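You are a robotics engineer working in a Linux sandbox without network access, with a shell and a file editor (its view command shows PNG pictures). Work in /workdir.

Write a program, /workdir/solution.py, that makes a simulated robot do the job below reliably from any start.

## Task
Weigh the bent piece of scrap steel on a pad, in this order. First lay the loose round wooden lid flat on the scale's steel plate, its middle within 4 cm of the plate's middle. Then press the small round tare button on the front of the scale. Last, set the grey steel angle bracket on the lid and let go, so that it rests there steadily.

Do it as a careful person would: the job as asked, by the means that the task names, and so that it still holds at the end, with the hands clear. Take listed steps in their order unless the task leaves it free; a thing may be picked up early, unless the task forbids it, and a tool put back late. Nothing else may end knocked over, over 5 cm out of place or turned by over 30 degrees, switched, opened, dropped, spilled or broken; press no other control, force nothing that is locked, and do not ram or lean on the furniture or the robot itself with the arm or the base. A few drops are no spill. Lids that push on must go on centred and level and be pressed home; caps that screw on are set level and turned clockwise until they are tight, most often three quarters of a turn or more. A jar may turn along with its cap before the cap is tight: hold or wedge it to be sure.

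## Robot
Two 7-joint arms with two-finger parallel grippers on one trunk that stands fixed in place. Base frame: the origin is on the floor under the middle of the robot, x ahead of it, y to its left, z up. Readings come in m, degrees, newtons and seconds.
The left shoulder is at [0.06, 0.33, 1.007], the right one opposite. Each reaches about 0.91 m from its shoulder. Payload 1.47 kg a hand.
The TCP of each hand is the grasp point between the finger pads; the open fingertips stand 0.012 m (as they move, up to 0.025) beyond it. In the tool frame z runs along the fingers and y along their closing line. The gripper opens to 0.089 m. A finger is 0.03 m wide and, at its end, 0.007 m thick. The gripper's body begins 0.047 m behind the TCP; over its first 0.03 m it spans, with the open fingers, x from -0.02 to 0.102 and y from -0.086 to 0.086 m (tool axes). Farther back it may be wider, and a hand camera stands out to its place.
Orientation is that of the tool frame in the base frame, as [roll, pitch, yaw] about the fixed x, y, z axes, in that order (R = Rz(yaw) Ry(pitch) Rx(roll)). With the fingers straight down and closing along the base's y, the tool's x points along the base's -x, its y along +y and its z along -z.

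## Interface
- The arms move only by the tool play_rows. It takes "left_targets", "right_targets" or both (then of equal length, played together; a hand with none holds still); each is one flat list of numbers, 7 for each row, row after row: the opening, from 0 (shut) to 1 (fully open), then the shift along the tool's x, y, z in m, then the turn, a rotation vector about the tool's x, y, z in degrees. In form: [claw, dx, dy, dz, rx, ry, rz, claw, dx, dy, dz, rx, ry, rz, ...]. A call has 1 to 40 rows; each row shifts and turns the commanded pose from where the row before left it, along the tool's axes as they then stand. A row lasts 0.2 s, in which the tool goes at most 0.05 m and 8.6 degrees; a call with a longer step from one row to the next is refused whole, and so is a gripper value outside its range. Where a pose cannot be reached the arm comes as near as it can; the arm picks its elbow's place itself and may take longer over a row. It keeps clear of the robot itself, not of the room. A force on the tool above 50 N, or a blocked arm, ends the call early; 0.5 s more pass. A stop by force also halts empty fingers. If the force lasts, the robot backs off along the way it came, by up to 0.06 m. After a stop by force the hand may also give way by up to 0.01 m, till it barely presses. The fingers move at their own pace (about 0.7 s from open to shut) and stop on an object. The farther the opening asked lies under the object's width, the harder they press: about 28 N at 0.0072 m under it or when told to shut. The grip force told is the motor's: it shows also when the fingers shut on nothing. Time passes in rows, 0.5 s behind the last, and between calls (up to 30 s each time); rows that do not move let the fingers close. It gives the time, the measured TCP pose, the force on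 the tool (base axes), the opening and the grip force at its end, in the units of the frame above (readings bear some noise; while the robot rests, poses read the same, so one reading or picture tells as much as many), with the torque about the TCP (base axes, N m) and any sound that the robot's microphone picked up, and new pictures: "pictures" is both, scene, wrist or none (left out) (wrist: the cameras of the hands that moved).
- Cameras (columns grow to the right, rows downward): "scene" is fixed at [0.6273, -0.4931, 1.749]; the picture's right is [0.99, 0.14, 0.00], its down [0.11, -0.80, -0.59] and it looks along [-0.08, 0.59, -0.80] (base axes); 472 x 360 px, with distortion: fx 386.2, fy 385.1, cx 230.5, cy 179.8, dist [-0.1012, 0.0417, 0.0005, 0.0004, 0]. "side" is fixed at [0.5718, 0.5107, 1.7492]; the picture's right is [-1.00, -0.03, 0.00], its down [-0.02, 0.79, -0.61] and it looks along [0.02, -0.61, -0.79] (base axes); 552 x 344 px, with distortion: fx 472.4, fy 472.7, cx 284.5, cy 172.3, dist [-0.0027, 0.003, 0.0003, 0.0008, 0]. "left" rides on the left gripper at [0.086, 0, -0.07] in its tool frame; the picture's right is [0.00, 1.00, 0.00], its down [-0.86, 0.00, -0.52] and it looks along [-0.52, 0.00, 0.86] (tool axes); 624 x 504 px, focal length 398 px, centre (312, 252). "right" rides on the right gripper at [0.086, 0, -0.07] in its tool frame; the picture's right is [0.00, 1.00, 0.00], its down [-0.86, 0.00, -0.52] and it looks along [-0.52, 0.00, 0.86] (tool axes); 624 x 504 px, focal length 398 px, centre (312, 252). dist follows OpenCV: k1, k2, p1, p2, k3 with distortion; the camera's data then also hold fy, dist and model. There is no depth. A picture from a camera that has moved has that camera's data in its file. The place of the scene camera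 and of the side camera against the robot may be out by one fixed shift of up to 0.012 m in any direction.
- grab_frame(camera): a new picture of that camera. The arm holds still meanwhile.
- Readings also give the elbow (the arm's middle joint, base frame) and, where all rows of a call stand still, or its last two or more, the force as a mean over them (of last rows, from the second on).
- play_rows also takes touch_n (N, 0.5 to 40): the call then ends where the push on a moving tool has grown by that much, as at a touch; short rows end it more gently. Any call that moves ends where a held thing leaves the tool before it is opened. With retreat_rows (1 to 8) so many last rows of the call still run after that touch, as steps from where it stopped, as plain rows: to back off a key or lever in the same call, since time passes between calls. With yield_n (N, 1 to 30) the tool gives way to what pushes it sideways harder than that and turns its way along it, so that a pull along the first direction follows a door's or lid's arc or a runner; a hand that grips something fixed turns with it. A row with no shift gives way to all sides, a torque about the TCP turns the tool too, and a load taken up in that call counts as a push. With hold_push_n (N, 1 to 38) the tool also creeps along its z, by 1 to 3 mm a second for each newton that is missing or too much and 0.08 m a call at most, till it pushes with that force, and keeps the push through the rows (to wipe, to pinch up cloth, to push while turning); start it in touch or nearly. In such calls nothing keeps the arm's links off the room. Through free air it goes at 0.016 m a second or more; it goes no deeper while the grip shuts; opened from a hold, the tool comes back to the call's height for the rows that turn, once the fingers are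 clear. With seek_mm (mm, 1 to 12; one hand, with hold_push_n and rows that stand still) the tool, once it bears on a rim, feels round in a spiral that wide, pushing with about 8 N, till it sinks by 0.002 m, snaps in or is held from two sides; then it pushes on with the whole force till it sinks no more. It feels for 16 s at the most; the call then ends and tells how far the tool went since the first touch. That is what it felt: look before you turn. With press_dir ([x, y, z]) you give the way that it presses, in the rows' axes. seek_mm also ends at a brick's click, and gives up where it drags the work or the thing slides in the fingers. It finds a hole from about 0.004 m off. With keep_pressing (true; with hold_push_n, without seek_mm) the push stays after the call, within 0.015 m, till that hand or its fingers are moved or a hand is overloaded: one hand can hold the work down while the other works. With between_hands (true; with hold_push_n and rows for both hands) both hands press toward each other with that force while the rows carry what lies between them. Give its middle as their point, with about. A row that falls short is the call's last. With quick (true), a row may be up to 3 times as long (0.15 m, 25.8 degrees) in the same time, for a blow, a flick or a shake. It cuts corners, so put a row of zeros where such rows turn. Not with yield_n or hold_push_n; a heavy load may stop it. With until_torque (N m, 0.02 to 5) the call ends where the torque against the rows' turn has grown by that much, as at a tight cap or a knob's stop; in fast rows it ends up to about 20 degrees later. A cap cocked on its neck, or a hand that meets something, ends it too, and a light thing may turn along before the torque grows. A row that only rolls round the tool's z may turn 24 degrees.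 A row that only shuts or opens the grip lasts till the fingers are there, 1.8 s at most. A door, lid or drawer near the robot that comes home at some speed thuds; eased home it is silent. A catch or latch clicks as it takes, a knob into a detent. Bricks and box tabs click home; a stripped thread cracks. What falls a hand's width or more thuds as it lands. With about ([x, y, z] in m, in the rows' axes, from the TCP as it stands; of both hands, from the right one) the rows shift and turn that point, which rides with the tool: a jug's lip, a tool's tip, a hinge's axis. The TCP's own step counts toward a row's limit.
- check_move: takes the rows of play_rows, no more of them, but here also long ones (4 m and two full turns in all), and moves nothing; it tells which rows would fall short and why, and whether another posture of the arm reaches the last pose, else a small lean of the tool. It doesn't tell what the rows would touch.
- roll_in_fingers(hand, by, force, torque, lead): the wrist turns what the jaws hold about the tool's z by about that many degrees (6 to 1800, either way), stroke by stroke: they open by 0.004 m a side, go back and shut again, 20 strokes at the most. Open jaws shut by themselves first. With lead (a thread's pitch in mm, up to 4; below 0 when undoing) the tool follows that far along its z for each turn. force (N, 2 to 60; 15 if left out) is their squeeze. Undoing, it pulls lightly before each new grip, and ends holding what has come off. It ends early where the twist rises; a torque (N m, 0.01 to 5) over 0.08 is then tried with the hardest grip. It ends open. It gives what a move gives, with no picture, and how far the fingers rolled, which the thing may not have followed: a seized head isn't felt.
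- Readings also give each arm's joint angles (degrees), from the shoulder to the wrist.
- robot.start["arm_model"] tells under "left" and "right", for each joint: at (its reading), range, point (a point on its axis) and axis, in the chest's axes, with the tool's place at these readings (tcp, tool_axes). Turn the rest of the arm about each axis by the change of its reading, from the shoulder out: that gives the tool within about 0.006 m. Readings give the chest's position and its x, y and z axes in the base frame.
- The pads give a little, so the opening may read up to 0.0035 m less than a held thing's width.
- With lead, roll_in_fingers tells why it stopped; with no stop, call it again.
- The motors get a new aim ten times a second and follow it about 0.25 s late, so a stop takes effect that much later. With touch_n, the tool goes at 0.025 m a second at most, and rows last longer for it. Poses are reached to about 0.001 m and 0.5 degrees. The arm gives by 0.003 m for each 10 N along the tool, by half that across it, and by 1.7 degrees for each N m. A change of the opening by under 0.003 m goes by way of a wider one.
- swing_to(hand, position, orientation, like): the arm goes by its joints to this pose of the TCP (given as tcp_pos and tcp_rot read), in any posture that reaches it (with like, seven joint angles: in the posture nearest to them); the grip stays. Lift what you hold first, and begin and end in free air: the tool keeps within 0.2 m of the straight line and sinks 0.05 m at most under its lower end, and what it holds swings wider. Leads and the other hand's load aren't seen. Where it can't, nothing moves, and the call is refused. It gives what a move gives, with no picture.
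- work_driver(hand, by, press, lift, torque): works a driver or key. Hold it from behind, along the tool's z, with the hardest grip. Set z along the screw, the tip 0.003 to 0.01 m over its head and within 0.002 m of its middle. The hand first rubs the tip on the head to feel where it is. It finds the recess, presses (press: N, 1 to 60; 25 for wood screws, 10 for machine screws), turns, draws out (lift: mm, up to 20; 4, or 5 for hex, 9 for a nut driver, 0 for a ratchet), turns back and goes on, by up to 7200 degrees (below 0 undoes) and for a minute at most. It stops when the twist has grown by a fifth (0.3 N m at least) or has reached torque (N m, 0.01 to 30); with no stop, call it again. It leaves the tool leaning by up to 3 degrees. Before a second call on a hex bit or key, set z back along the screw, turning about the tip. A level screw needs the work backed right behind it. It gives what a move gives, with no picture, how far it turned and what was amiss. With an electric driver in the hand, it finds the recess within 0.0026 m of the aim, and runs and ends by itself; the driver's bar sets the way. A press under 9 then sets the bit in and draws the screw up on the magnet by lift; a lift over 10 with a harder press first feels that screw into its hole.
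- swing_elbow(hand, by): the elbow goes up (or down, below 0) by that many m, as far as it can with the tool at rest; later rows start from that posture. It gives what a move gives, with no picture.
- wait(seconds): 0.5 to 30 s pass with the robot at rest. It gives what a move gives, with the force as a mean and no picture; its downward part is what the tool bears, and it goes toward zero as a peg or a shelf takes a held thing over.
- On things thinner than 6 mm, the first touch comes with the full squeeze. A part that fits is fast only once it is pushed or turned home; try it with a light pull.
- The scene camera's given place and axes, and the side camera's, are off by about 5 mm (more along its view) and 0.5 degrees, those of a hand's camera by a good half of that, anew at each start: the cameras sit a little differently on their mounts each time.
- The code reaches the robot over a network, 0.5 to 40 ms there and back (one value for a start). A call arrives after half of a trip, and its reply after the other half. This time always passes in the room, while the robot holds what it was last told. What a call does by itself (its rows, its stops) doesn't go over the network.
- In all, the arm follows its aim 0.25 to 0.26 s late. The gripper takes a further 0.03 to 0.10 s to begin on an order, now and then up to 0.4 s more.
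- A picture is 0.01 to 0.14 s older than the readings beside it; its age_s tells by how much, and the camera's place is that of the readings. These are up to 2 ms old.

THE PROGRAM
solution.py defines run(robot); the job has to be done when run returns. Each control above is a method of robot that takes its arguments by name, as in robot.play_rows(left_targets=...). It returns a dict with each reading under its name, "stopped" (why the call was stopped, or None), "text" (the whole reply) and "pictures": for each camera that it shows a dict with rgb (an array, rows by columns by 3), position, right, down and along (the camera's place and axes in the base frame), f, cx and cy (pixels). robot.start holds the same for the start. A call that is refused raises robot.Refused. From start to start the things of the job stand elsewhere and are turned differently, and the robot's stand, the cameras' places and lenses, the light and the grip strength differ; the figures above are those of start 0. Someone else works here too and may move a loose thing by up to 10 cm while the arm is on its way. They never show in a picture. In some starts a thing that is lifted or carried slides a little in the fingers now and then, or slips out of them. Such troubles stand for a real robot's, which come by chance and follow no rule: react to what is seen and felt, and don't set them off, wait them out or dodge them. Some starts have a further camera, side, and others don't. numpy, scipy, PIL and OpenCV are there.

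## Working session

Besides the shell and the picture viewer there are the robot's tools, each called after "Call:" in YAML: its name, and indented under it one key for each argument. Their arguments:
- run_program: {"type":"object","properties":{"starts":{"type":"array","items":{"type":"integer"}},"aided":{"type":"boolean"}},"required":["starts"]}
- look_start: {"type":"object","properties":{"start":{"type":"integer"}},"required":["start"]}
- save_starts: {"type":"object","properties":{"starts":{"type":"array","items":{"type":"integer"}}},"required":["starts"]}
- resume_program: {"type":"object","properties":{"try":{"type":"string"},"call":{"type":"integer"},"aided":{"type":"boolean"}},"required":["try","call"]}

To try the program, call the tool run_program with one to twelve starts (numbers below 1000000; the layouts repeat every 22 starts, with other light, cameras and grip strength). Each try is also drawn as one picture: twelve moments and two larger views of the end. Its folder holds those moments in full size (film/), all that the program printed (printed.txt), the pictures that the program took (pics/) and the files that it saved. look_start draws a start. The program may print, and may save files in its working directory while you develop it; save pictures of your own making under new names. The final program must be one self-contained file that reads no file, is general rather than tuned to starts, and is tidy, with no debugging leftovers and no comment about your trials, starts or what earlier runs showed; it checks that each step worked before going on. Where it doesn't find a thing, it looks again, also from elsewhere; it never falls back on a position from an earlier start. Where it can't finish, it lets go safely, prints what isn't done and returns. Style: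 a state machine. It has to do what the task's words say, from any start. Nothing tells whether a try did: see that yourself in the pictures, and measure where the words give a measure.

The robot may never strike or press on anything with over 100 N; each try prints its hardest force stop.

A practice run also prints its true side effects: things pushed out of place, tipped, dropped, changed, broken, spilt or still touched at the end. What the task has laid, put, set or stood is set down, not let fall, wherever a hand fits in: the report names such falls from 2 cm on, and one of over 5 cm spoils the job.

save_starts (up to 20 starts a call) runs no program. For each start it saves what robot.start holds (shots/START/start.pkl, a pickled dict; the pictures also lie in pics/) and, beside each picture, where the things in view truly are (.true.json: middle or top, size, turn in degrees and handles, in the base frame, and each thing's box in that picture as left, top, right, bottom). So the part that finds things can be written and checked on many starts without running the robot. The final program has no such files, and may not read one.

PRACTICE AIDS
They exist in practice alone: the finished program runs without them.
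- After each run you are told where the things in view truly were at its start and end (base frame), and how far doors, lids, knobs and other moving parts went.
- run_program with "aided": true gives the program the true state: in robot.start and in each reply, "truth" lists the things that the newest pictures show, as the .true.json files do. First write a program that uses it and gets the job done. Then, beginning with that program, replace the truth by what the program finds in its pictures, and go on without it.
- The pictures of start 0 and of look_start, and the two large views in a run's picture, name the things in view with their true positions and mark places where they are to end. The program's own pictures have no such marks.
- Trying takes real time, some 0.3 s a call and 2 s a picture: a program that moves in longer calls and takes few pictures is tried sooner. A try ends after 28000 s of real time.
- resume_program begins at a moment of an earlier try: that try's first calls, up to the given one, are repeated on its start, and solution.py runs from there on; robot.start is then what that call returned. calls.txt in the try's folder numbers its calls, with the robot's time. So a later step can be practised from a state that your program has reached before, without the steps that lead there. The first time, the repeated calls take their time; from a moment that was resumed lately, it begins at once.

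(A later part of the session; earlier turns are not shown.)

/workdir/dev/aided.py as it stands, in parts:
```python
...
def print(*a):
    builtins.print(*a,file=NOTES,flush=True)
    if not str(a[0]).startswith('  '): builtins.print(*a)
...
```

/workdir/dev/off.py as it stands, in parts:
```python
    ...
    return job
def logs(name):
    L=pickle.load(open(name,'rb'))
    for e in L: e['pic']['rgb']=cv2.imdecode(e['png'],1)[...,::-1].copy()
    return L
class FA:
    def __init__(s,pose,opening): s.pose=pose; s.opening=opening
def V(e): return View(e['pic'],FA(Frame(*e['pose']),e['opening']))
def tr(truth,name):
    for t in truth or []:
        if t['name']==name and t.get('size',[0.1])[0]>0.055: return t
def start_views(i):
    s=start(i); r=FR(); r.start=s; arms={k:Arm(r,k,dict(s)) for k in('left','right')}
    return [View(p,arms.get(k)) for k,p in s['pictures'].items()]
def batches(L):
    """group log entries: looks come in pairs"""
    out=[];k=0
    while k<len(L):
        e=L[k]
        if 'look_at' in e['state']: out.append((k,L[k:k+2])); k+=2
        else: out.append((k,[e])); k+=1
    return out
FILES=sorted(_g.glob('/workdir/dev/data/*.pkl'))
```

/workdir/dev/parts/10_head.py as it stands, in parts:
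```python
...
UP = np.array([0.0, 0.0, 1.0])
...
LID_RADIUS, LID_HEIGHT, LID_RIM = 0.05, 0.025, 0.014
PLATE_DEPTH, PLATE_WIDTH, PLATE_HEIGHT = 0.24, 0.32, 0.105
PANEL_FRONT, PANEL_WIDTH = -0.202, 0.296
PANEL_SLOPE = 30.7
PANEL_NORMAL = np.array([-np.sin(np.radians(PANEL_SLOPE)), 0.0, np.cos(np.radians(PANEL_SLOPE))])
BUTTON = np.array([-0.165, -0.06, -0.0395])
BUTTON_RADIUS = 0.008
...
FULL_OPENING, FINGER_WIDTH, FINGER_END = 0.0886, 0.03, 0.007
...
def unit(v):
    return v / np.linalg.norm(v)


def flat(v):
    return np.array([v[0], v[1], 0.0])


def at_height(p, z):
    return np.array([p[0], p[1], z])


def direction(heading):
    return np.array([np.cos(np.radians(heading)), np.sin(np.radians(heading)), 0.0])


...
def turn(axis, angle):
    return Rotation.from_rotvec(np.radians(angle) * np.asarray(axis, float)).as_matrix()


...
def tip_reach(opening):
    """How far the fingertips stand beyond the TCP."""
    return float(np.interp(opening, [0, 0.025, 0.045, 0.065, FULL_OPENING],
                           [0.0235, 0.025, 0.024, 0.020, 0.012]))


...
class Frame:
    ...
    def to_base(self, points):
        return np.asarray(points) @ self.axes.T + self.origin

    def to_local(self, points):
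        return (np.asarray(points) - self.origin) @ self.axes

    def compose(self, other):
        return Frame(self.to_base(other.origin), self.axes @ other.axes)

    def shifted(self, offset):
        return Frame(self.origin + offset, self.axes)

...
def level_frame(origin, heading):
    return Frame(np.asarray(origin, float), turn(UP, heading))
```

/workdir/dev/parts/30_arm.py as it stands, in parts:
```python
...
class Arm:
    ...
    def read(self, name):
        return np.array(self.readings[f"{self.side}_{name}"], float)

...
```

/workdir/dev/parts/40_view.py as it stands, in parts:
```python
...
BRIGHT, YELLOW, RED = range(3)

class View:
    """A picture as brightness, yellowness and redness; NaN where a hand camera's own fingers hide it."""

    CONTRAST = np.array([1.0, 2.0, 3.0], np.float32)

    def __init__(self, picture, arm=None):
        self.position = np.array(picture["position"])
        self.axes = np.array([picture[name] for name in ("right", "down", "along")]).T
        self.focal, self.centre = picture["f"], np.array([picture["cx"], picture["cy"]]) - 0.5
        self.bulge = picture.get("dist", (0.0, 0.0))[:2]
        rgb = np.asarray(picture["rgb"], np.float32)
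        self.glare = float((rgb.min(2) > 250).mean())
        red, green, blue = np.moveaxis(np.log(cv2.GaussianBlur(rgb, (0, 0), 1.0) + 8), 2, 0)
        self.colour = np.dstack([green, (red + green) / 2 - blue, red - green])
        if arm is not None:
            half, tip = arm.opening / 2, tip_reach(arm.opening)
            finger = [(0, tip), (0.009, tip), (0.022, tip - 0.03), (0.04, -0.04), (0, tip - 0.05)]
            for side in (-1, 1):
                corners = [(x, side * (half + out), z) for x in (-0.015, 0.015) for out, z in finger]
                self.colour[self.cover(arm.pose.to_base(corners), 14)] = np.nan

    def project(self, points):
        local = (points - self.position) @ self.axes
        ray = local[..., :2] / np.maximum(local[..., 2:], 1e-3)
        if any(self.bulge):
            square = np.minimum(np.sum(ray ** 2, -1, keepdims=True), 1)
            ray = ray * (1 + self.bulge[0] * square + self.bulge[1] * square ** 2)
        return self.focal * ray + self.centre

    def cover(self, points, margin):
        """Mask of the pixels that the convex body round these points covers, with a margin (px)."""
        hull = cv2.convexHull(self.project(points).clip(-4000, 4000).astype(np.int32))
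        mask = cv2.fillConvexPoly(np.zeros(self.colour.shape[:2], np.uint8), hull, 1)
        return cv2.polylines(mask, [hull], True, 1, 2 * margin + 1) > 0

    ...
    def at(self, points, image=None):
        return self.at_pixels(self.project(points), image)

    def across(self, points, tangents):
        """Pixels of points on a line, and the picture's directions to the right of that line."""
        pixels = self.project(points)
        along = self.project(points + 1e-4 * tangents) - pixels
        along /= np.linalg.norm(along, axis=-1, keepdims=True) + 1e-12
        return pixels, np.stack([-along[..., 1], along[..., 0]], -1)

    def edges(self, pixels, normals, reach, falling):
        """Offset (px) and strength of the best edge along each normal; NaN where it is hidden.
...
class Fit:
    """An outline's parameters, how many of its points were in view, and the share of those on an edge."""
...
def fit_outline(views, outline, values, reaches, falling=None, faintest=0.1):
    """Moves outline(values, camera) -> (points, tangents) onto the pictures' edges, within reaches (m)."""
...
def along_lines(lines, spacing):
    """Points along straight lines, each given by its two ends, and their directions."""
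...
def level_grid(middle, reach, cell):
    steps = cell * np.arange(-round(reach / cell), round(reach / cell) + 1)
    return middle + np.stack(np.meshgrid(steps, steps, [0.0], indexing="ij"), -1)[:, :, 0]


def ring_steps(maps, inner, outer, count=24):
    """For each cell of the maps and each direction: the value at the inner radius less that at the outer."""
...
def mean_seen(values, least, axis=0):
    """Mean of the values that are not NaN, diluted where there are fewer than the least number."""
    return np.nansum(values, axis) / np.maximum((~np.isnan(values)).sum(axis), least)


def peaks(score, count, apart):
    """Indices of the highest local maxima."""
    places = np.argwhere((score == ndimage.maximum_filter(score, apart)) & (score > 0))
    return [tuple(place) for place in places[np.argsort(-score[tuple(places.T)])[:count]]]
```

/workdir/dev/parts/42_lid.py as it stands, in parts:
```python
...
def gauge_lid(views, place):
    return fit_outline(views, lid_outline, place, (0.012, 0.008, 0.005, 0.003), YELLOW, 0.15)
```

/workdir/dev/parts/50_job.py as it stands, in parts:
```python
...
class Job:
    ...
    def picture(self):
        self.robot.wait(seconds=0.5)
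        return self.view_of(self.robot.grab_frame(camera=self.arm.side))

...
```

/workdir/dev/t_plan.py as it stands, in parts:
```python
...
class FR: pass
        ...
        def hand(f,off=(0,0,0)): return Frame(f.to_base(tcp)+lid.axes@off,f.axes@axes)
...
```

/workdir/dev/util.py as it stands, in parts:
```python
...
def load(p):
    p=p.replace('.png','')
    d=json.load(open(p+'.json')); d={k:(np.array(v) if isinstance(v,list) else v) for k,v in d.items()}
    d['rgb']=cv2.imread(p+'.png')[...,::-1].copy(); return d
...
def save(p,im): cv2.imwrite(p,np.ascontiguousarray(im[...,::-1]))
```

```bash
cd /workdir/dev; python3 - <<'EOF'
s=open('parts/40_view.py').read()
old=s[s.index('class View:'):s.index('    def project(')]
new='''class View:
    """A picture as brightness, yellowness and redness; NaN where something hides the room."""

    CONTRAST = np.array([1.0, 2.0, 3.0], np.float32)

    def __init__(self, picture):
        self.position = np.array(picture["position"])
        self.axes = np.array([picture[name] for name in ("right", "down", "along")]).T
        self.focal, self.centre = picture["f"], np.array([picture["cx"], picture["cy"]]) - 0.5
        self.bulge = picture.get("dist", (0.0, 0.0))[:2]
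        rgb = np.asarray(picture["rgb"], np.float32)
        self.glare = float((rgb.min(2) > 250).mean())
        red, green, blue = np.moveaxis(np.log(cv2.GaussianBlur(rgb, (0, 0), 1.0) + 8), 2, 0)
        self.colour = np.dstack([green, (red + green) / 2 - blue, red - green])

'''
s=s.replace(old,new)
s+='''

class HandCamera:
    """A hand's camera. How it really sits on its mount shows in where it sees the open fingers."""

    def __init__(self):
        self.mount = Fit(np.zeros(3), 0, 0.7)

    def view(self, picture, hand, opening):
        view = View(picture)
        half, tip, side = opening / 2, tip_reach(opening), FINGER_WIDTH / 2
        if opening > FULL_OPENING - 0.002:
            lines = np.array([[(-side, half, -0.022), (-side, half, 0.007)], [(-0.011, half, tip), (0.011, half, tip)],
                              [(side, half + 0.003, tip), (side, half + 0.006, tip)],
                              [(side, half + FINGER_END, 0.01), (side, half + FINGER_END, -0.003)]])
            points, tangents = along_lines(np.concatenate([lines, lines[:, ::-1] * [1, -1, 1]]), 0.001)
            fit = fit_outline([view], lambda offset, _: (hand.to_base(points - offset), tangents @ hand.axes.T),
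                              self.mount.values, (0.008, 0.005, 0.003, 0.0015, 0.001), BRIGHT, 0.3)
            self.mount = max(self.mount, fit, key=lambda each: each.support)
        view.position += hand.axes @ self.mount.values
        finger = [(0, tip), (FINGER_END, tip), (0.018, tip - 0.03), (0.04, -0.04), (0, tip - 0.05)]
        for sign in (-1, 1):
            corners = [(x, sign * (half + out), z) for x in (-side, side) for out, z in finger]
            view.colour[view.cover(hand.to_base(corners), 6 if self.mount.seen else 25)] = np.nan
        return view
'''
open('parts/40_view.py','w').write(s)
s=open('off.py').read()
s=s[:s.index('class FA:')]+'''def logs(name):
    L=pickle.load(open(name,'rb')); cams={'left':HandCamera(),'right':HandCamera()}
    for e in L:
        e['pic']['rgb']=cv2.imdecode(e['png'],1)[...,::-1].copy(); e['cam']=cams[e['side']]
    for side in cams:
        for e in [e for e in L if e['side']==side and e['opening']>0.086][:4]: V(e)
    return L
def V(e): return e['cam'].view(e['pic'],Frame(*e['pose']),e['opening'])
'''+s[s.index('def tr('):].replace("return [View(p,arms.get(k)) for","return [HandCamera().view(p,arms[k].pose,arms[k].opening) if k in arms else View(p) for")
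open('off.py','w').write(s)
EOF
cat > v5.py <<'EOF'
from off import *
A=[];b=[];K=[]
for f in FILES:
    L=logs(f)
    for k,B in batches(L):
        e=B[0]; st=e['state'].split('/')[0]
        if e['tag'] or st not in('survey','find_lid','slide_lid_to_edge'): continue
        T=next((tr(b['truth'],'lid') for b in B if tr(b['truth'],'lid')),None)
        if T is None: continue
        T=np.array(T['centre'])-0.0125*UP; T[2]=0.9 if T[2]<0.95 else 1.005; vs=[V(b) for b in B]
        g=gauge_lid(vs,T); ax=e['pose'][1]
        K.append((st+(str(k) if st=='survey' else ''),*(g.values-T)*1000,*(ax.T@(g.values-T))*1000,g.support,np.linalg.norm(vs[0].position-T)))
for st in sorted({k[0] for k in K}):
    v=np.array([k[1:] for k in K if k[0]==st]); print(st,len(v),'\n mean',v.mean(0).round(2),'\n std ',v.std(0).round(2),'\n min ',v.min(0).round(2),'\n max ',v.max(0).round(2))
EOF
python3 v5.py
```

```text
find_lid 150 
 mean [ 0.24 -0.06 -3.79 -1.84  0.1   3.34  0.99  0.33] 
 std  [0.91 0.88 0.97 0.71 0.86 1.06 0.01 0.  ] 
 min  [-1.78 -2.94 -6.31 -3.75 -1.86  0.46  0.94  0.32] 
 max  [ 3.13  1.6  -1.11  0.06  1.99  6.2   1.    0.33]
slide_lid_to_edge 24 
 mean [-0.08 -0.15 -4.08 -1.64 -0.12  3.75  0.99  0.2 ] 
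 std  [0.64 0.44 0.63 0.62 0.38 0.64 0.03 0.01] 
 min  [-1.4  -1.21 -5.33 -3.53 -0.94  2.82  0.89  0.18] 
 max  [ 1.18  0.74 -3.12 -0.46  0.41  5.22  1.    0.21]
survey0 24 
 mean [ 0.6   0.12 -2.93 -0.91  0.2   2.88  1.    0.47] 
 std  [1.19 1.01 0.45 1.03 1.01 0.62 0.   0.  ] 
 min  [-1.59 -2.52 -3.76 -2.66 -1.69  1.79  0.99  0.46] 
 max  [ 3.39  2.31 -2.08  1.    2.9   4.16  1.    0.48]
survey2 24 
 mean [ 0.18 -0.13 -3.64 -1.69  0.14  3.24  0.96  0.58] 
 std  [1.51 1.18 1.17 1.69 0.96 1.13 0.03 0.01] 
 min  [-3.57 -2.95 -5.93 -5.23 -2.    1.05  0.91  0.56] 
 max  [ 3.27  1.69 -0.93  1.68  1.72  5.29  1.    0.59]
```

```bash
cd /workdir/dev; cat > v6.py <<'EOF'
from off import *
import sys
ims=[]
for f in FILES[int(sys.argv[1])::4]:
    L=logs(f); row=[]
    T=np.array(tr(L[0]['truth'],'lid')['centre']); T[2]=0.9
    for k in (0,1,2,4):
        v=V(L[k]); ring=np.concatenate([T+r*AROUND for r in(0.07,0.09,0.11)])
        c=np.nanmedian(v.at(ring),0); d=v.colour-c
        far=np.sqrt((d[...,1]/0.12)**2+(d[...,2]/0.06)**2+(d[...,0]/1.0)**2)
        im=L[k]['pic']['rgb'].copy(); m=far>1
        im[m]=(im[m]*0.4+np.array([150,0,150])).astype(np.uint8); im[np.isnan(far)]=0
        im=cv2.resize(im,(390,315),interpolation=cv2.INTER_AREA); cv2.putText(im,str(c.round(2)),(2,14),0,0.5,(255,255,0),1); row.append(im)
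    ims.append(np.hstack(row))
save('m.png',np.vstack(ims[:5]))
EOF
python3 v6.py 1
```

```text
(no output)
```

View /workdir/dev/m.png

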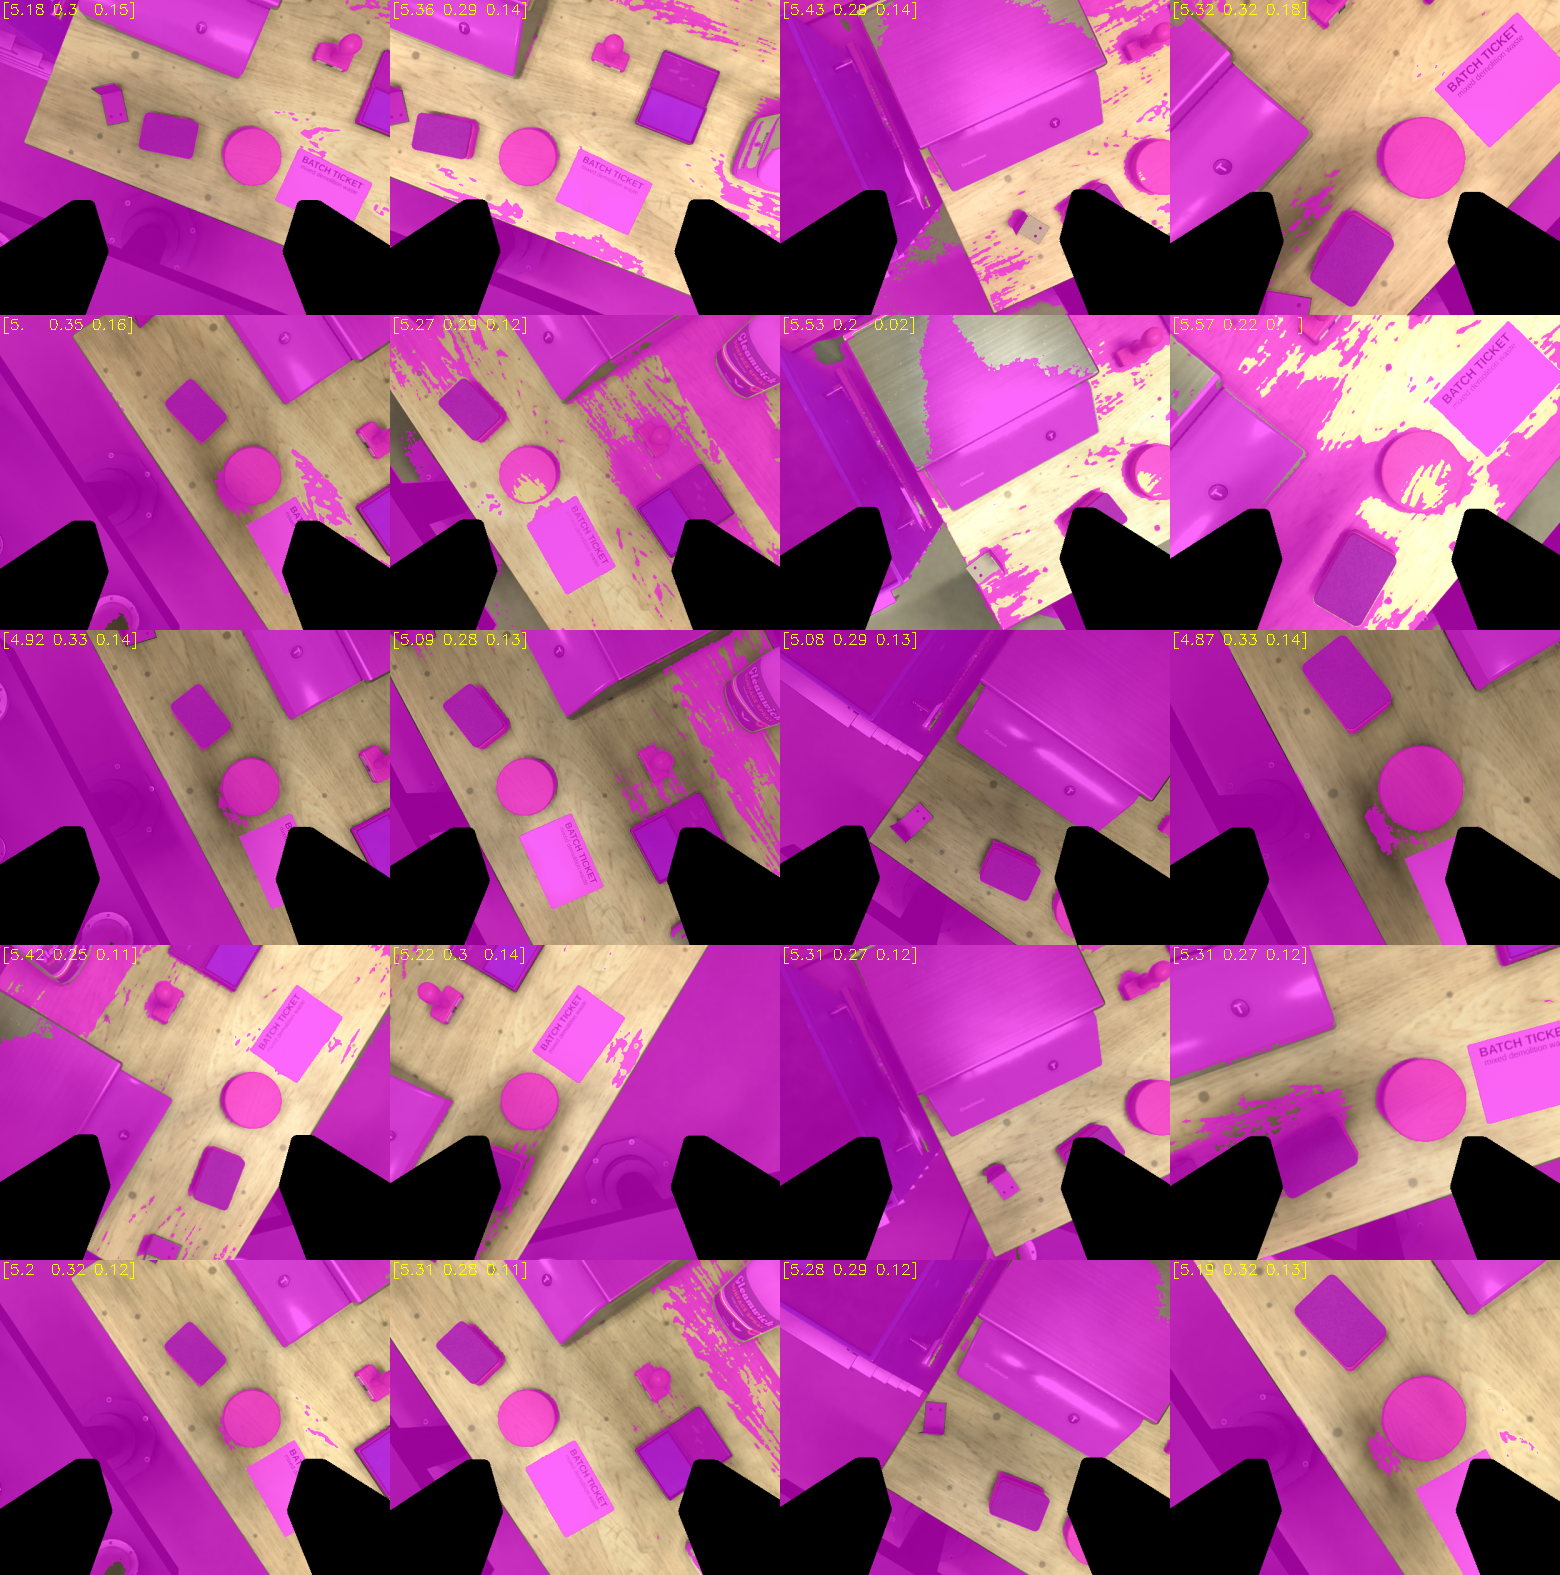

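```bash
cd /workdir/dev; cat >> off.py <<'EOF'
def true_scale(L):
    p=next(tr(e['truth'],'sample scale pan') for e in L if tr(e['truth'],'sample scale pan')); return level_frame(p['top'],p['yaw']+90)
def draw(im,v,pts,S=1,col=(255,0,0),off=(0,0)):
    for u in (v.project(pts)+0.5-off)*S:
        if np.isfinite(u).all() and abs(u).max()<1e4: cv2.circle(im,(int(u[0]),int(u[1])),1,col,-1)
EOF
cat > v7.py <<'EOF'
from off import *
ims=[]
w=PANEL_WIDTH/2; zf=BUTTON[2]+(PANEL_FRONT-BUTTON[0])*np.tan(np.radians(PANEL_SLOPE))-0.003; zb=zf+0.082*np.tan(np.radians(PANEL_SLOPE))
P=[(-.12,-.16,0),(.12,-.16,0),(.12,.16,0),(-.12,.16,0)]
lines=[(P[i],P[(i+1)%4]) for i in range(4)]+[((-.12,-w,zb),(PANEL_FRONT,-w,zf)),((PANEL_FRONT,-w,zf),(PANEL_FRONT,w,zf)),((PANEL_FRONT,w,zf),(-.12,w,zb)),((-.45,-.6,-.105),(-.45,.2,-.105))]
for f,k in (('data/016_start121.pkl',2),('data/016_start124.pkl',3),('data/016_start127.pkl',15),('data/016_start126.pkl',20)):
    L=logs(f); e=L[k]; v=V(e); S=true_scale(L)
    im=cv2.resize(e['pic']['rgb'],None,fx=1.5,fy=1.5,interpolation=cv2.INTER_CUBIC)
    draw(im,v,S.to_base(along_lines(lines,0.012)[0]),1.5); draw(im,v,S.to_base(BUTTON+BUTTON_RADIUS*AROUND[::9]@turn([0,1,0],-PANEL_SLOPE).T),1.5)
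    ims.append(im)
save('m.png',np.vstack([np.hstack(ims[:2]),np.hstack(ims[2:])]))
EOF
python3 v7.py
```

```text
(no output)
```

View /workdir/dev/m.png

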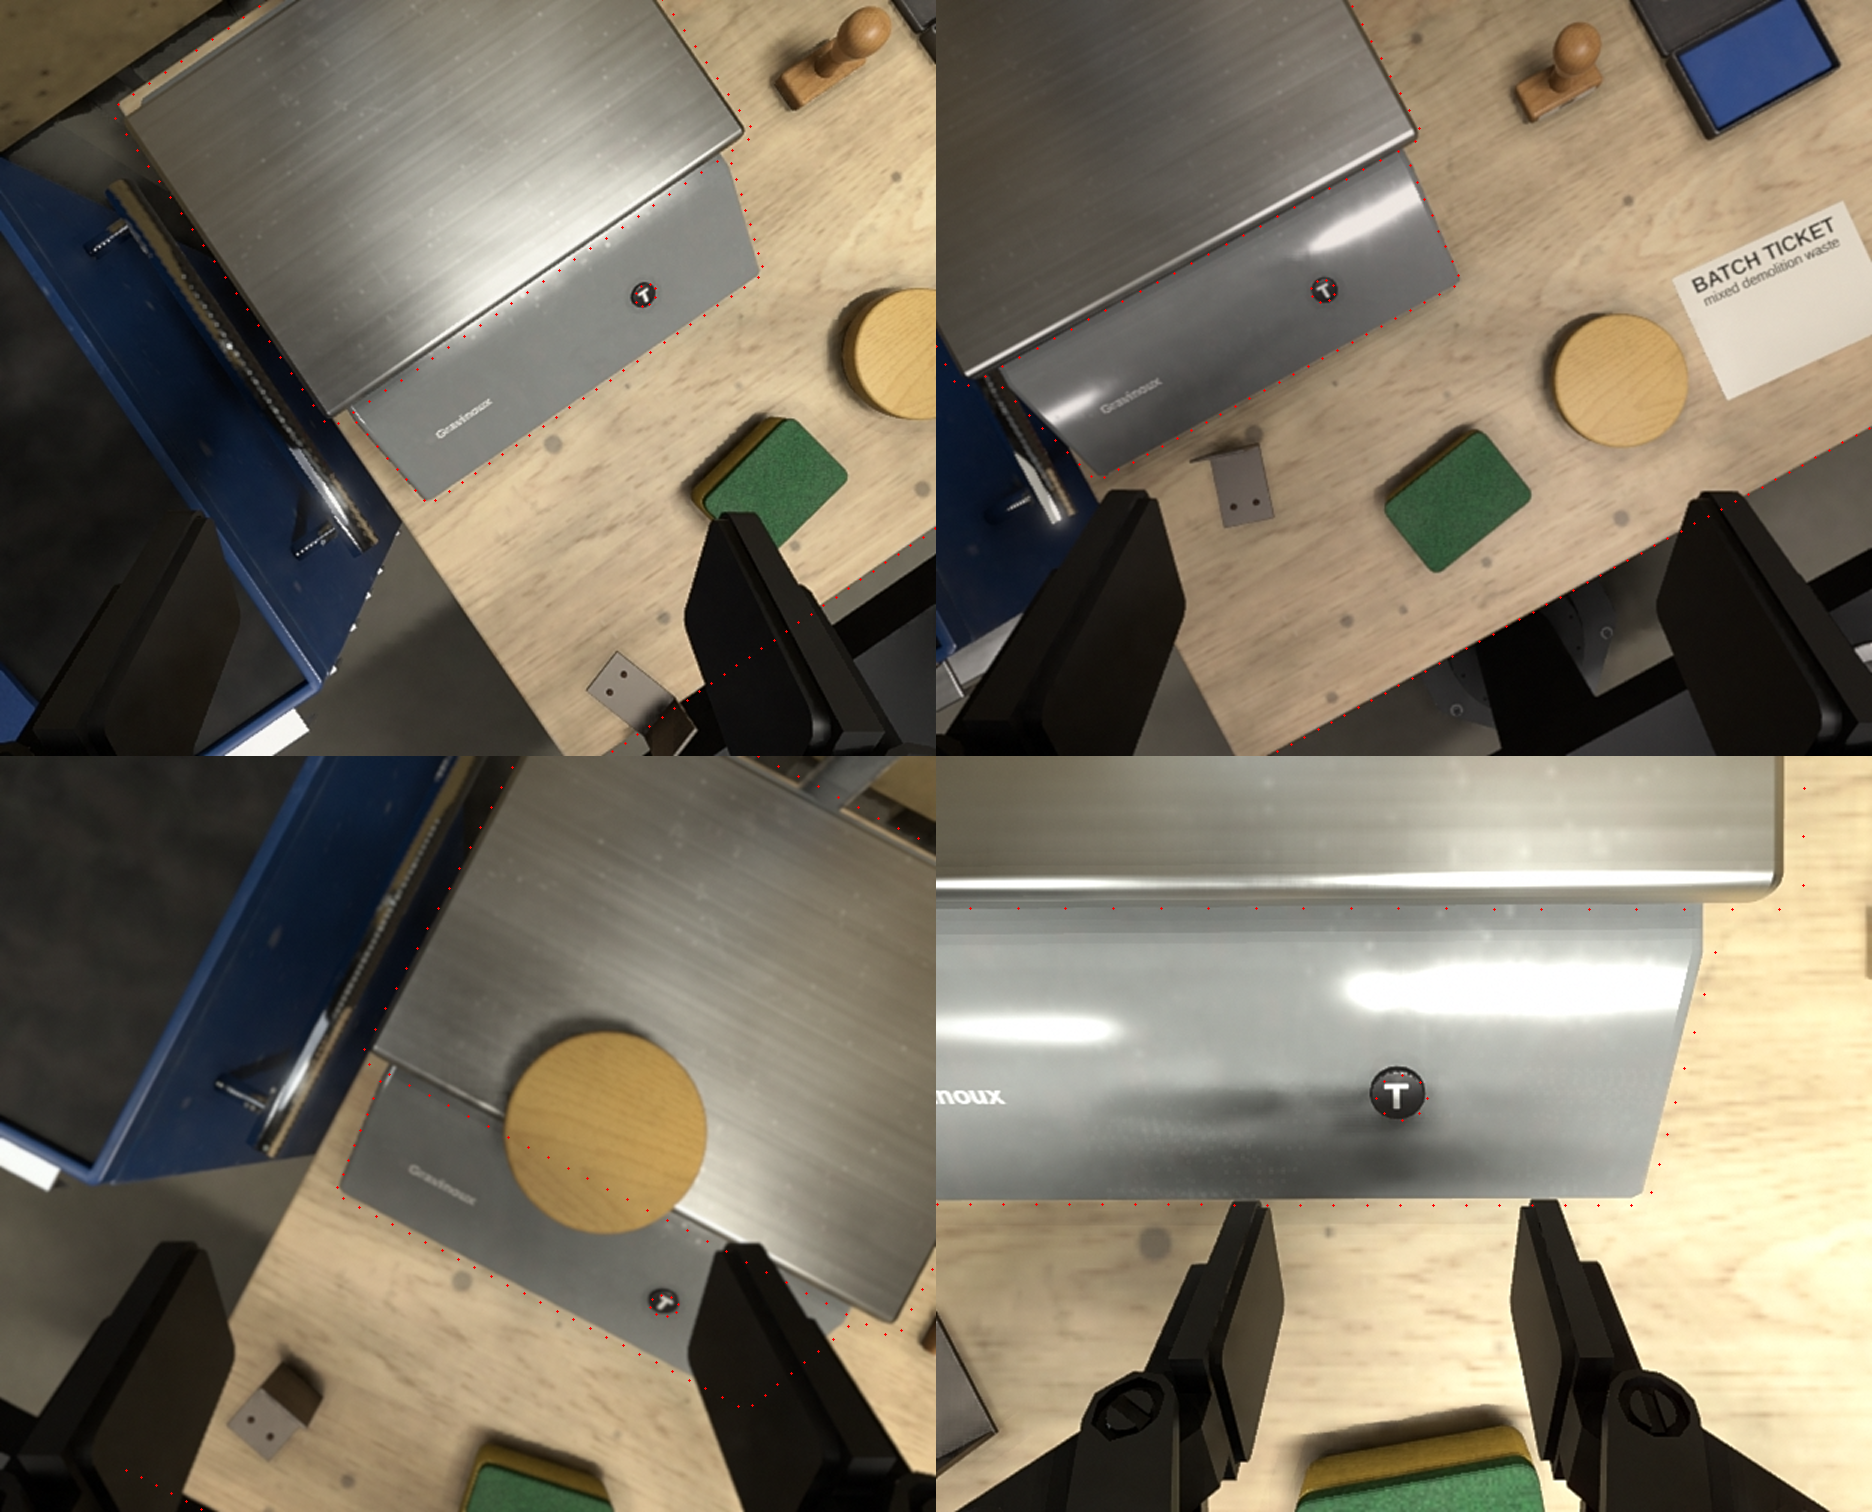

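```bash
cd /workdir/dev; cat > v8.py <<'EOF'
from off import *
tn=np.tan(np.radians(PANEL_SLOPE))
names='bx by bz lidR lidTop lidLow plD plW plZ pnX pnW pnZ btR btZ edgeX'.split()
v0=np.array([0,0,0,0.05,0.024,0.011,0.119,0.159,-0.004,-0.202,0.148,-0.003,0.008,0,-0.45])
def make(kind,S,T,ax):
    def f(v,cam):
        b=ax@v[:3]
        if kind=='lid':
            near=np.sum((cam-T-0.05*AROUND)*AROUND,1)>0
            return T+v[3]*AROUND+np.outer(np.where(near,v[5],v[4]),UP)-b,np.cross(UP,AROUND)
        D,W,Z,X,w,dz,R,bz,ex=v[6:]
        if kind=='edge':
            p=np.array([(ex,y,-0.105) for y in np.arange(-0.5,0.1,0.01)]); t=np.tile([0,-1.,0],(len(p),1))
        else:
            zf=BUTTON[2]+(X-BUTTON[0])*tn+dz; zb=BUTTON[2]+(-0.13-BUTTON[0])*tn+dz
            lines=[((-D,-W+.01,Z),(-D,W-.01,Z)),((-D+.01,W,Z),(D-.01,W,Z)),((-D+.01,-W,Z),(D-.01,-W,Z)),((D,-W+.01,Z),(D,W-.01,Z)),((-.13,-w,zb),(X,-w,zf)),((-.13,w,zb),(X,w,zf))]
            if S.to_local(cam)[0]>-0.2: lines.append(((X,-w,zf),(X,w,zf)))
            p=np.concatenate([np.linspace(a,c,14)[1:-1] for a,c in lines]); t=np.repeat([unit(np.subtract(c,a)) for a,c in lines],12,0)
            Q=turn([0,1,0],-PANEL_SLOPE)
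            p=np.vstack([p,BUTTON+bz*PANEL_NORMAL+R*AROUND[::6]@Q.T]); t=np.vstack([t,np.cross(UP,AROUND[::6])@Q.T])
        return S.to_base(p)-b,t@S.axes.T
    return f
items=[]
for f in FILES[::2]:
    L=logs(f); S=true_scale(L)
    for k,e in enumerate(L):
        st=e['state'].split('/')[0]
        if e['tag'] or st not in('survey','find_lid','slide_lid_to_edge','tare') or (st=='find_lid' and k%2): continue
        v=V(e); v.colour=v.colour.astype(np.float16); T=tr(e['truth'],'lid')
        if T and st!='tare':
            T=np.array(T['centre']); T[2]=0.9 if T[2]<0.95 else 1.005; items.append((v,make('lid',S,T,e['pose'][1]),YELLOW))
        if st!='slide_lid_to_edge': items.append((v,make('scale',S,None,e['pose'][1]),None))
        if S.to_local(v.position)[0]>-0.42 and st=='survey': items.append((v,make('edge',S,None,e['pose'][1]),BRIGHT))
val=v0.copy()
for reach in(0.005,0.003,0.002,0.002):
    M=[];Sl=[];St=[]
    for v,o,fall in items:
        keep=v.colour; v.colour=keep.astype(np.float32)
        p,t=o(val,v.position); px,n=v.across(p,t); pm=v.focal/np.linalg.norm(p.mean(0)-v.position)
        off,s=v.edges(px,n,max(reach*pm,2.5),fall); v.colour=keep
        sl=np.sum((np.array([v.project(o(val+d,v.position)[0]) for d in 1e-5*np.eye(len(val))])-px)*n,2).T/1e-5
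        ok=~np.isnan(off)&(s>0.15); M.append(off[ok]/pm); Sl.append(sl[ok]/pm)
    m=np.concatenate(M); sl=np.concatenate(Sl); step=0*val
    for _ in range(6):
        w=1/(1+((m-sl@step)/(reach/3))**2); N=(sl.T*w)@sl; step=np.linalg.solve(N+0.01*np.eye(len(val)),(sl.T*w)@m)
    val+=step; print(reach,len(m),np.median(abs(m-sl@step)).round(5),dict(zip(names,(val*1000).round(1).tolist())))
EOF
python3 v8.py
```

```text
0.005 15583 0.0008 {'bx': 1.0, 'by': 0.4, 'bz': -2.2, 'lidR': 50.2, 'lidTop': 23.1, 'lidLow': 12.8, 'plD': 116.7, 'plW': 157.9, 'plZ': -0.3, 'pnX': -200.5, 'pnW': 148.9, 'pnZ': -7.1, 'btR': 7.8, 'btZ': -0.7, 'edgeX': -449.5}
0.003 15798 0.00067 {'bx': 1.4, 'by': 0.4, 'bz': -2.7, 'lidR': 50.3, 'lidTop': 23.4, 'lidLow': 13.3, 'plD': 115.3, 'plW': 157.6, 'plZ': 1.0, 'pnX': -200.4, 'pnW': 149.2, 'pnZ': -7.5, 'btR': 8.1, 'btZ': -1.1, 'edgeX': -449.5}
0.002 15863 0.00058 {'bx': 1.6, 'by': 0.4, 'bz': -3.0, 'lidR': 50.3, 'lidTop': 23.5, 'lidLow': 13.5, 'plD': 114.4, 'plW': 157.5, 'plZ': 1.7, 'pnX': -200.5, 'pnW': 149.3, 'pnZ': -7.6, 'btR': 8.3, 'btZ': -1.5, 'edgeX': -449.6}
0.002 15882 0.00057 {'bx': 1.6, 'by': 0.4, 'bz': -3.1, 'lidR': 50.3, 'lidTop': 23.6, 'lidLow': 13.6, 'plD': 114.0, 'plW': 157.4, 'plZ': 2.0, 'pnX': -200.5, 'pnW': 149.3, 'pnZ': -7.6, 'btR': 8.5, 'btZ': -2.0, 'edgeX': -449.6}
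```

```bash
cd /workdir/dev; python3 - <<'EOF'
s=open('parts/40_view.py').read()
s=s.replace("half, tip, side = opening / 2, tip_reach(opening), FINGER_WIDTH / 2","half, tip, side = opening / 2 + 0.0012, tip_reach(opening), FINGER_WIDTH / 2")
open('parts/40_view.py','w').write(s)
s=open('v8.py').read()
s=s.replace("0.119,0.159,-0.004,-0.202,0.148,-0.003,0.008,0,","0.118,0.159,-0.004,-0.201,0.149,-0.007,0.008,0,").replace("D,W,Z,X,w,dz,R,bz,ex=v[6:]","D,W,Z,X,w,dz,R,bz,ex=v[6:]; Z=-0.005")
open('v8.py','w').write(s)
EOF
python3 v8.py
```

```text
0.005 15769 0.00081 {'bx': -1.6, 'by': 0.4, 'bz': 0.6, 'lidR': 50.2, 'lidTop': 22.4, 'lidLow': 11.3, 'plD': 116.5, 'plW': 159.1, 'plZ': -4.0, 'pnX': -200.5, 'pnW': 149.2, 'pnZ': -9.2, 'btR': 7.8, 'btZ': -1.1, 'edgeX': -449.2}
0.003 15864 0.00069 {'bx': -1.7, 'by': 0.4, 'bz': 0.6, 'lidR': 50.2, 'lidTop': 22.2, 'lidLow': 11.4, 'plD': 116.1, 'plW': 159.2, 'plZ': -4.0, 'pnX': -200.5, 'pnW': 149.3, 'pnZ': -9.5, 'btR': 8.2, 'btZ': -1.6, 'edgeX': -449.1}
0.002 15839 0.0006 {'bx': -1.8, 'by': 0.4, 'bz': 0.7, 'lidR': 50.2, 'lidTop': 22.2, 'lidLow': 11.4, 'plD': 115.9, 'plW': 159.3, 'plZ': -4.0, 'pnX': -200.5, 'pnW': 149.3, 'pnZ': -9.6, 'btR': 8.6, 'btZ': -2.3, 'edgeX': -449.1}
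0.002 15851 0.0006 {'bx': -1.8, 'by': 0.4, 'bz': 0.7, 'lidR': 50.2, 'lidTop': 22.2, 'lidLow': 11.4, 'plD': 115.7, 'plW': 159.3, 'plZ': -4.0, 'pnX': -200.5, 'pnW': 149.4, 'pnZ': -9.7, 'btR': 8.9, 'btZ': -3.1, 'edgeX': -449.1}
```

```bash
cd /workdir/dev; python3 - <<'EOF'
s=open('parts/40_view.py').read()
s=s.replace("opening / 2 + 0.0012, tip_reach(opening), FINGER_WIDTH / 2","opening / 2 + 0.0006, tip_reach(opening) - 0.0013, FINGER_WIDTH / 2")
open('parts/40_view.py','w').write(s)
EOF
python3 v8.py | tail -3
cat > parts/42_lid.py <<'EOF'


# ------------------------------------------------------------------------------- seeing the lid

AROUND = np.array([direction(heading) for heading in range(0, 360, 5)])


def lid_outline(middle, camera):
    """The lid's silhouette: the rim's lower edge on the camera's side, its rounded upper edge elsewhere."""
    points = middle + LID_RADIUS * AROUND
    near = np.sum((camera - points) * AROUND, 1) > 0
    return points + np.outer(LID_HEIGHT - np.where(near, LID_RIM, 0.002), UP), np.cross(UP, AROUND)


def lid_candidates(views, middle, reach, levels, cell):
    """Places where a disc of the lid's size is yellower than all that surrounds it, best first."""
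    found = []
    for level in levels:
        grid = level_grid(at_height(middle, level), reach, cell)
        maps = np.array([view.at(grid + (LID_HEIGHT - LID_RIM / 2) * UP)[..., YELLOW] for view in views])
        steps = ring_steps(maps, (LID_RADIUS - 0.011) / cell, (LID_RADIUS + 0.013) / cell)
        score = mean_seen(np.clip(steps / 0.1 - 0.6, -1, 1), 0.5 * len(steps))
        found += [(score[peak], grid[peak]) for peak in peaks(score, 2, 9)]
    return [place for _, place in sorted(found, key=lambda entry: -entry[0])[:4]]


def fit_lid(views, place, least_seen=30):
    """The middle of the lid's underside, if every view shows the lid near that place; else None."""
    fit = fit_outline(views, lid_outline, place, (0.012, 0.008, 0.005, 0.003), YELLOW, 0.12)
    shown = fit.support > 0.8 and fit.seen >= least_seen * len(views)
    return fit.values if shown and np.linalg.norm(fit.values - place) < 0.03 else None


def see_lid(views, middle, reach, levels):
    """Searches these levels round the middle; gives the middle of the lid's underside, or None."""
    for place in lid_candidates(views, middle, reach, levels, 0.005):
        found = fit_lid(views, place)
        if found is not None:
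            return found
    return None
EOF
cat > parts/44_bench.py <<'EOF'


# --------------------------------------------------------------- seeing the bench and the scale

def bare_bench(view, samples):
    """1 where the picture shows the wood that most of these points show, else 0; NaN where hidden."""
    colours = view.at(samples[None])[0]
    colours = colours[~np.isnan(colours[:, 0]) & ~np.isnan(view.at(samples[None], view.burnt)[0])]
    if len(colours) < 20:
        return np.full(view.colour.shape[:2], np.nan, np.float32)
    offset = view.colour - np.median(colours, 0)
    unlike = np.sum((offset / np.where(offset > 0, [2.0, 0.24, 0.12], [1.3, 0.14, 0.09])) ** 2, 2)
    return np.where(np.isnan(unlike), np.nan, (unlike < 1) | np.isnan(view.burnt)).astype(np.float32)


def fit_edge(views, edge):
    """Refines the bench's edge in those views that see it from above the bench; None if they do not."""
    along = np.outer(np.arange(-0.25, 0.251, 0.005), [0, 1, 0])

    def placed(values):
        return edge.compose(level_frame([values[0], 0, 0], values[1]))

    def outline(values, _):
        line = placed(values)
        return line.to_base(along), np.tile(line.axes[:, 1], (len(along), 1))
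    views = [view for view in views if edge.to_local(view.position)[0] > 0.015]
    if not views:
        return None
    fit = fit_outline(views, outline, [0, 0], (0.012, 0.006, 0.003), BRIGHT, 0.2)
    return placed(fit.values) if fit.support > 0.5 and fit.seen > 30 else None


def see_edge(views, lid):
    """The bench's edge toward the robot: the longest straight line at which the wood round the lid ends."""
    headings, depths = np.arange(-70, 71, 2), np.arange(-0.34, 0.04, 0.004)
    local = np.stack(np.meshgrid(depths, np.arange(-0.25, 0.251, 0.01), [0.0], indexing="ij"), -1)[:, :, 0]
    frames = [level_frame(lid, heading) for heading in headings]
    points = np.array([frame.to_base(local) for frame in frames])
    score = 0
    for view in views:
        wood = view.at(points, bare_bench(view, lid + np.concatenate([0.07 * AROUND, 0.09 * AROUND, 0.11 * AROUND])))
        bright = view.at(points)[..., BRIGHT]
        ends = wood[:, 4:] * (1 - 0.6 * wood[:, :-4]) * np.clip((bright[:, 4:] - bright[:, :-4]) / 0.3, 0, 1)
        inside = np.array([[frame.to_local(view.position)[0]] for frame in frames]) > depths[2:-2] + 0.015
        score = score + np.nansum(ends, 2) * inside
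    best, depth = np.unravel_index(ndimage.uniform_filter1d(score, 3).argmax(), score.shape)
    edge = frames[best].compose(level_frame([depths[depth + 2], 0, 0], 0))
    return fit_edge(views, edge) if score[best, depth] > 12 and edge.to_local(np.zeros(3))[0] < -0.1 else None


def on_panel(x, y):
    return x, y, BUTTON[2] - 0.008 + (x - BUTTON[0]) * np.tan(np.radians(PANEL_SLOPE))


def button_outline(middle, scale):
    around = AROUND[::3] @ (scale.axes @ turn([0, 1, 0], -PANEL_SLOPE)).T
    return middle + BUTTON_RADIUS * around, np.cross(around, scale.axes @ PANEL_NORMAL)


def scale_outline(scale):
    """The plate's rounded edges, the sides and the front of the sloping panel, and the button."""
    x, y, side = PLATE_DEPTH / 2 - 0.0035, PLATE_WIDTH / 2 - 0.001, PANEL_WIDTH / 2
    plate = [(-x, -y, -0.005), (x, -y, -0.005), (x, y, -0.005), (-x, y, -0.005)]
    panel = [on_panel(-0.13, side), on_panel(PANEL_FRONT, side), on_panel(PANEL_FRONT, -side), on_panel(-0.13, -side)]
    points, tangents = along_lines([*zip(plate, np.roll(plate, 1, 0)), *zip(panel, panel[1:])], 0.008)
    button, round_it = button_outline(scale.to_base(BUTTON), scale)
    return np.vstack([scale.to_base(points), button]), np.vstack([tangents @ scale.axes.T, round_it])


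def see_scale(views, middle, edge):
    """Tries each small dark spot at the button's height as the button; gives the scale's frame, or None."""
    cell = 0.0015
    grid = level_grid(at_height(middle, edge.origin[2] + PLATE_HEIGHT + BUTTON[2]), 0.33, cell)
    maps = np.array([view.at(grid)[..., BRIGHT] for view in views])
    steps = ring_steps(maps, 0.0055 / cell, 0.012 / cell, 12)
    score = mean_seen(np.clip(-steps / 0.3 - 0.5, -1, 1), 0.7 * len(steps))
    tries = []
    for peak, swerve in product(peaks(score, 6, 15), range(-30, 31, 3)):
        axes = turn(UP, edge.heading + swerve)
        scale = Frame(grid[peak] - axes @ BUTTON, axes)
        strengths = [view.edges(*view.across(*scale_outline(scale)), 4, None)[1] for view in views]
        tries.append((mean_seen(np.minimum(np.concatenate(strengths), 0.4), 150), scale))
    fits = []
    for _, scale in sorted(tries, key=lambda entry: -entry[0])[:3]:
        def placed(values):
            return level_frame(at_height(values, scale.origin[2]), values[2])
        fit = fit_outline(views, lambda values, _: scale_outline(placed(values)),
                          [*scale.origin[:2], scale.heading], (0.01, 0.006, 0.004))
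        fits.append((fit, placed(fit.values)))
    return fits


def see_button(view, scale):
    """Where the button is, as one close look shows it; None if it is not near its place."""
    def outline(values, _):
        return button_outline(scale.to_base(BUTTON) + flat(values), scale)
    fit = fit_outline([view], outline, [0, 0], (0.006, 0.004, 0.002, 0.0015), BRIGHT, 0.15)
    return scale.to_base(BUTTON) + flat(fit.values), fit
EOF
sed -i 's/^PANEL_FRONT, PANEL_WIDTH = -0.202, 0.296/PANEL_FRONT, PANEL_WIDTH = -0.201, 0.298/' parts/10_head.py
python3 - <<'EOF'
s=open('/workdir/dev/parts/40_view.py').read()
s=s.replace("        self.glare = float((rgb.min(2) > 250).mean())\n","        self.burnt = np.where(rgb.max(2) > 248, np.float32(np.nan), np.float32(0))\n")
open('/workdir/dev/parts/40_view.py','w').write(s)
EOF
cat > v9.py <<'EOF'
from off import *
for f in FILES:
    L=logs(f); S=true_scale(L); vs=[V(e) for e in L[:4]]; t=time.time()
    T=np.array(tr(L[0]['truth'],'lid')['centre']); T[2]=0.9
    lid=see_lid(vs[:2],T+0.01,0.2,(0.905,)); E=see_edge(vs[:2],lid); t1=time.time()-t
    o=f'{f[-7:-4]} lid {((lid-T)*1000).round()} '
    if E is None: print(o,'NO EDGE'); continue
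    o+='edge %.1f %.2f '%((S.to_local(E.origin)[0]+0.45)*1000,E.heading-S.heading)
    for vv in (vs[:2],vs[2:]):
        F=see_scale(vv,S.to_base([-0.2,-0.1,0]),E)
        o+='| '+' '.join('%s %.1f n%d %.2f;'%((S.to_local(s.origin)[:2]*1000).round(),s.heading-S.heading,x.seen,x.support) for x,s in F[:1])+'%.2f'%max([x.support for x,s in F if np.linalg.norm(s.origin-S.origin)>0.02],default=0)
    k=[k for k,e in enumerate(L) if e['state'].startswith('tare') and not e['tag']][0]
    b,x=see_button(V(L[k]),S.shifted(np.array([0.003,-0.003,0])))
    print(o,'btn',((b-S.to_base(BUTTON))*1000).round()[:2],x.seen,round(x.support,2),'%.1f %.1f'%(t1,time.time()-t))
EOF
python3 v9.py
```

```text
0.003 15849 0.0007 {'bx': -1.0, 'by': 0.4, 'bz': 1.4, 'lidR': 50.2, 'lidTop': 21.7, 'lidLow': 10.5, 'plD': 115.8, 'plW': 159.0, 'plZ': -4.0, 'pnX': -200.5, 'pnW': 149.3, 'pnZ': -10.2, 'btR': 8.7, 'btZ': -3.0, 'edgeX': -448.9}
0.002 15837 0.0006 {'bx': -1.0, 'by': 0.4, 'bz': 1.4, 'lidR': 50.2, 'lidTop': 21.8, 'lidLow': 10.6, 'plD': 115.4, 'plW': 159.0, 'plZ': -4.0, 'pnX': -200.5, 'pnW': 149.3, 'pnZ': -10.3, 'btR': 8.9, 'btZ': -3.6, 'edgeX': -448.9}
0.002 15849 0.00061 {'bx': -1.0, 'by': 0.4, 'bz': 1.5, 'lidR': 50.2, 'lidTop': 21.7, 'lidLow': 10.5, 'plD': 115.0, 'plW': 159.0, 'plZ': -4.0, 'pnX': -200.6, 'pnW': 149.3, 'pnZ': -10.5, 'btR': 9.0, 'btZ': -3.9, 'edgeX': -448.8}
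rt2 lid [0. 0. 1.]  NO EDGE
110 lid [1. 0. 1.]  NO EDGE
111 lid [-1.  1.  3.]  NO EDGE
112 lid [ 0. -0.  1.]  NO EDGE
113 lid [ 0. -0.  1.]  NO EDGE
114 lid [-1. -1.  2.]  NO EDGE
115 lid [ 1. -1.  2.]  NO EDGE
116 lid [ 0. -2.  2.]  NO EDGE
117 lid [-1.  1.  2.]  NO EDGE
118 lid [-1.  1.  1.]  NO EDGE
119 lid [ 3. -0.  2.]  NO EDGE
120 lid [-0. -0.  1.]  NO EDGE
121 lid [ 0. -0.  1.]  NO EDGE
122 lid [ 1. -1.  2.]  NO EDGE
123 lid [ 1. -2.  1.]  NO EDGE
124 lid [-0. -1.  1.]  NO EDGE
125 lid [-1. -0.  1.]  NO EDGE
126 lid [-2.  0.  2.]  NO EDGE
127 lid [0. 1. 1.]  NO EDGE
128 lid [2. 1. 2.]  NO EDGE
129 lid [-0.  2.  1.]  NO EDGE
130 lid [-0.  0.  2.]  NO EDGE
131 lid [3. 1. 2.]  NO EDGE
141 lid [0. 0. 2.]  NO EDGE
```

```bash
cd /workdir/dev; sed -i 's/tip_reach(opening) - 0.0013, FINGER/tip_reach(opening), FINGER/' parts/40_view.py; sed -i 's/np.tile(line.axes\[:, 1\], (len(along), 1))/np.tile(-line.axes[:, 1], (len(along), 1))/' parts/44_bench.py; python3 v9.py
```

```text
rt2 lid [ 0. -0.  0.] edge 1.3 -0.04 | [ 4. -2.] -0.3 n140 0.95;0.00| [3. 0.] -0.0 n308 0.94;0.00 btn [ 2. -1.] 24 0.58 0.3 1.7Traceback (most recent call last):
  File "/workdir/dev/v9.py", line 12, in <module>
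    k=[k for k,e in enumerate(L) if e['state'].startswith('tare') and not e['tag']][0]
      ~~~~~~~~~~~~~~~~~~~~~~~~~~~~~~~~~~~~~~~~~~~~~~~~~~~~~~~~~~~~~~~~~~~~~~~~~~~~~^^^
IndexError: list index out of range
```

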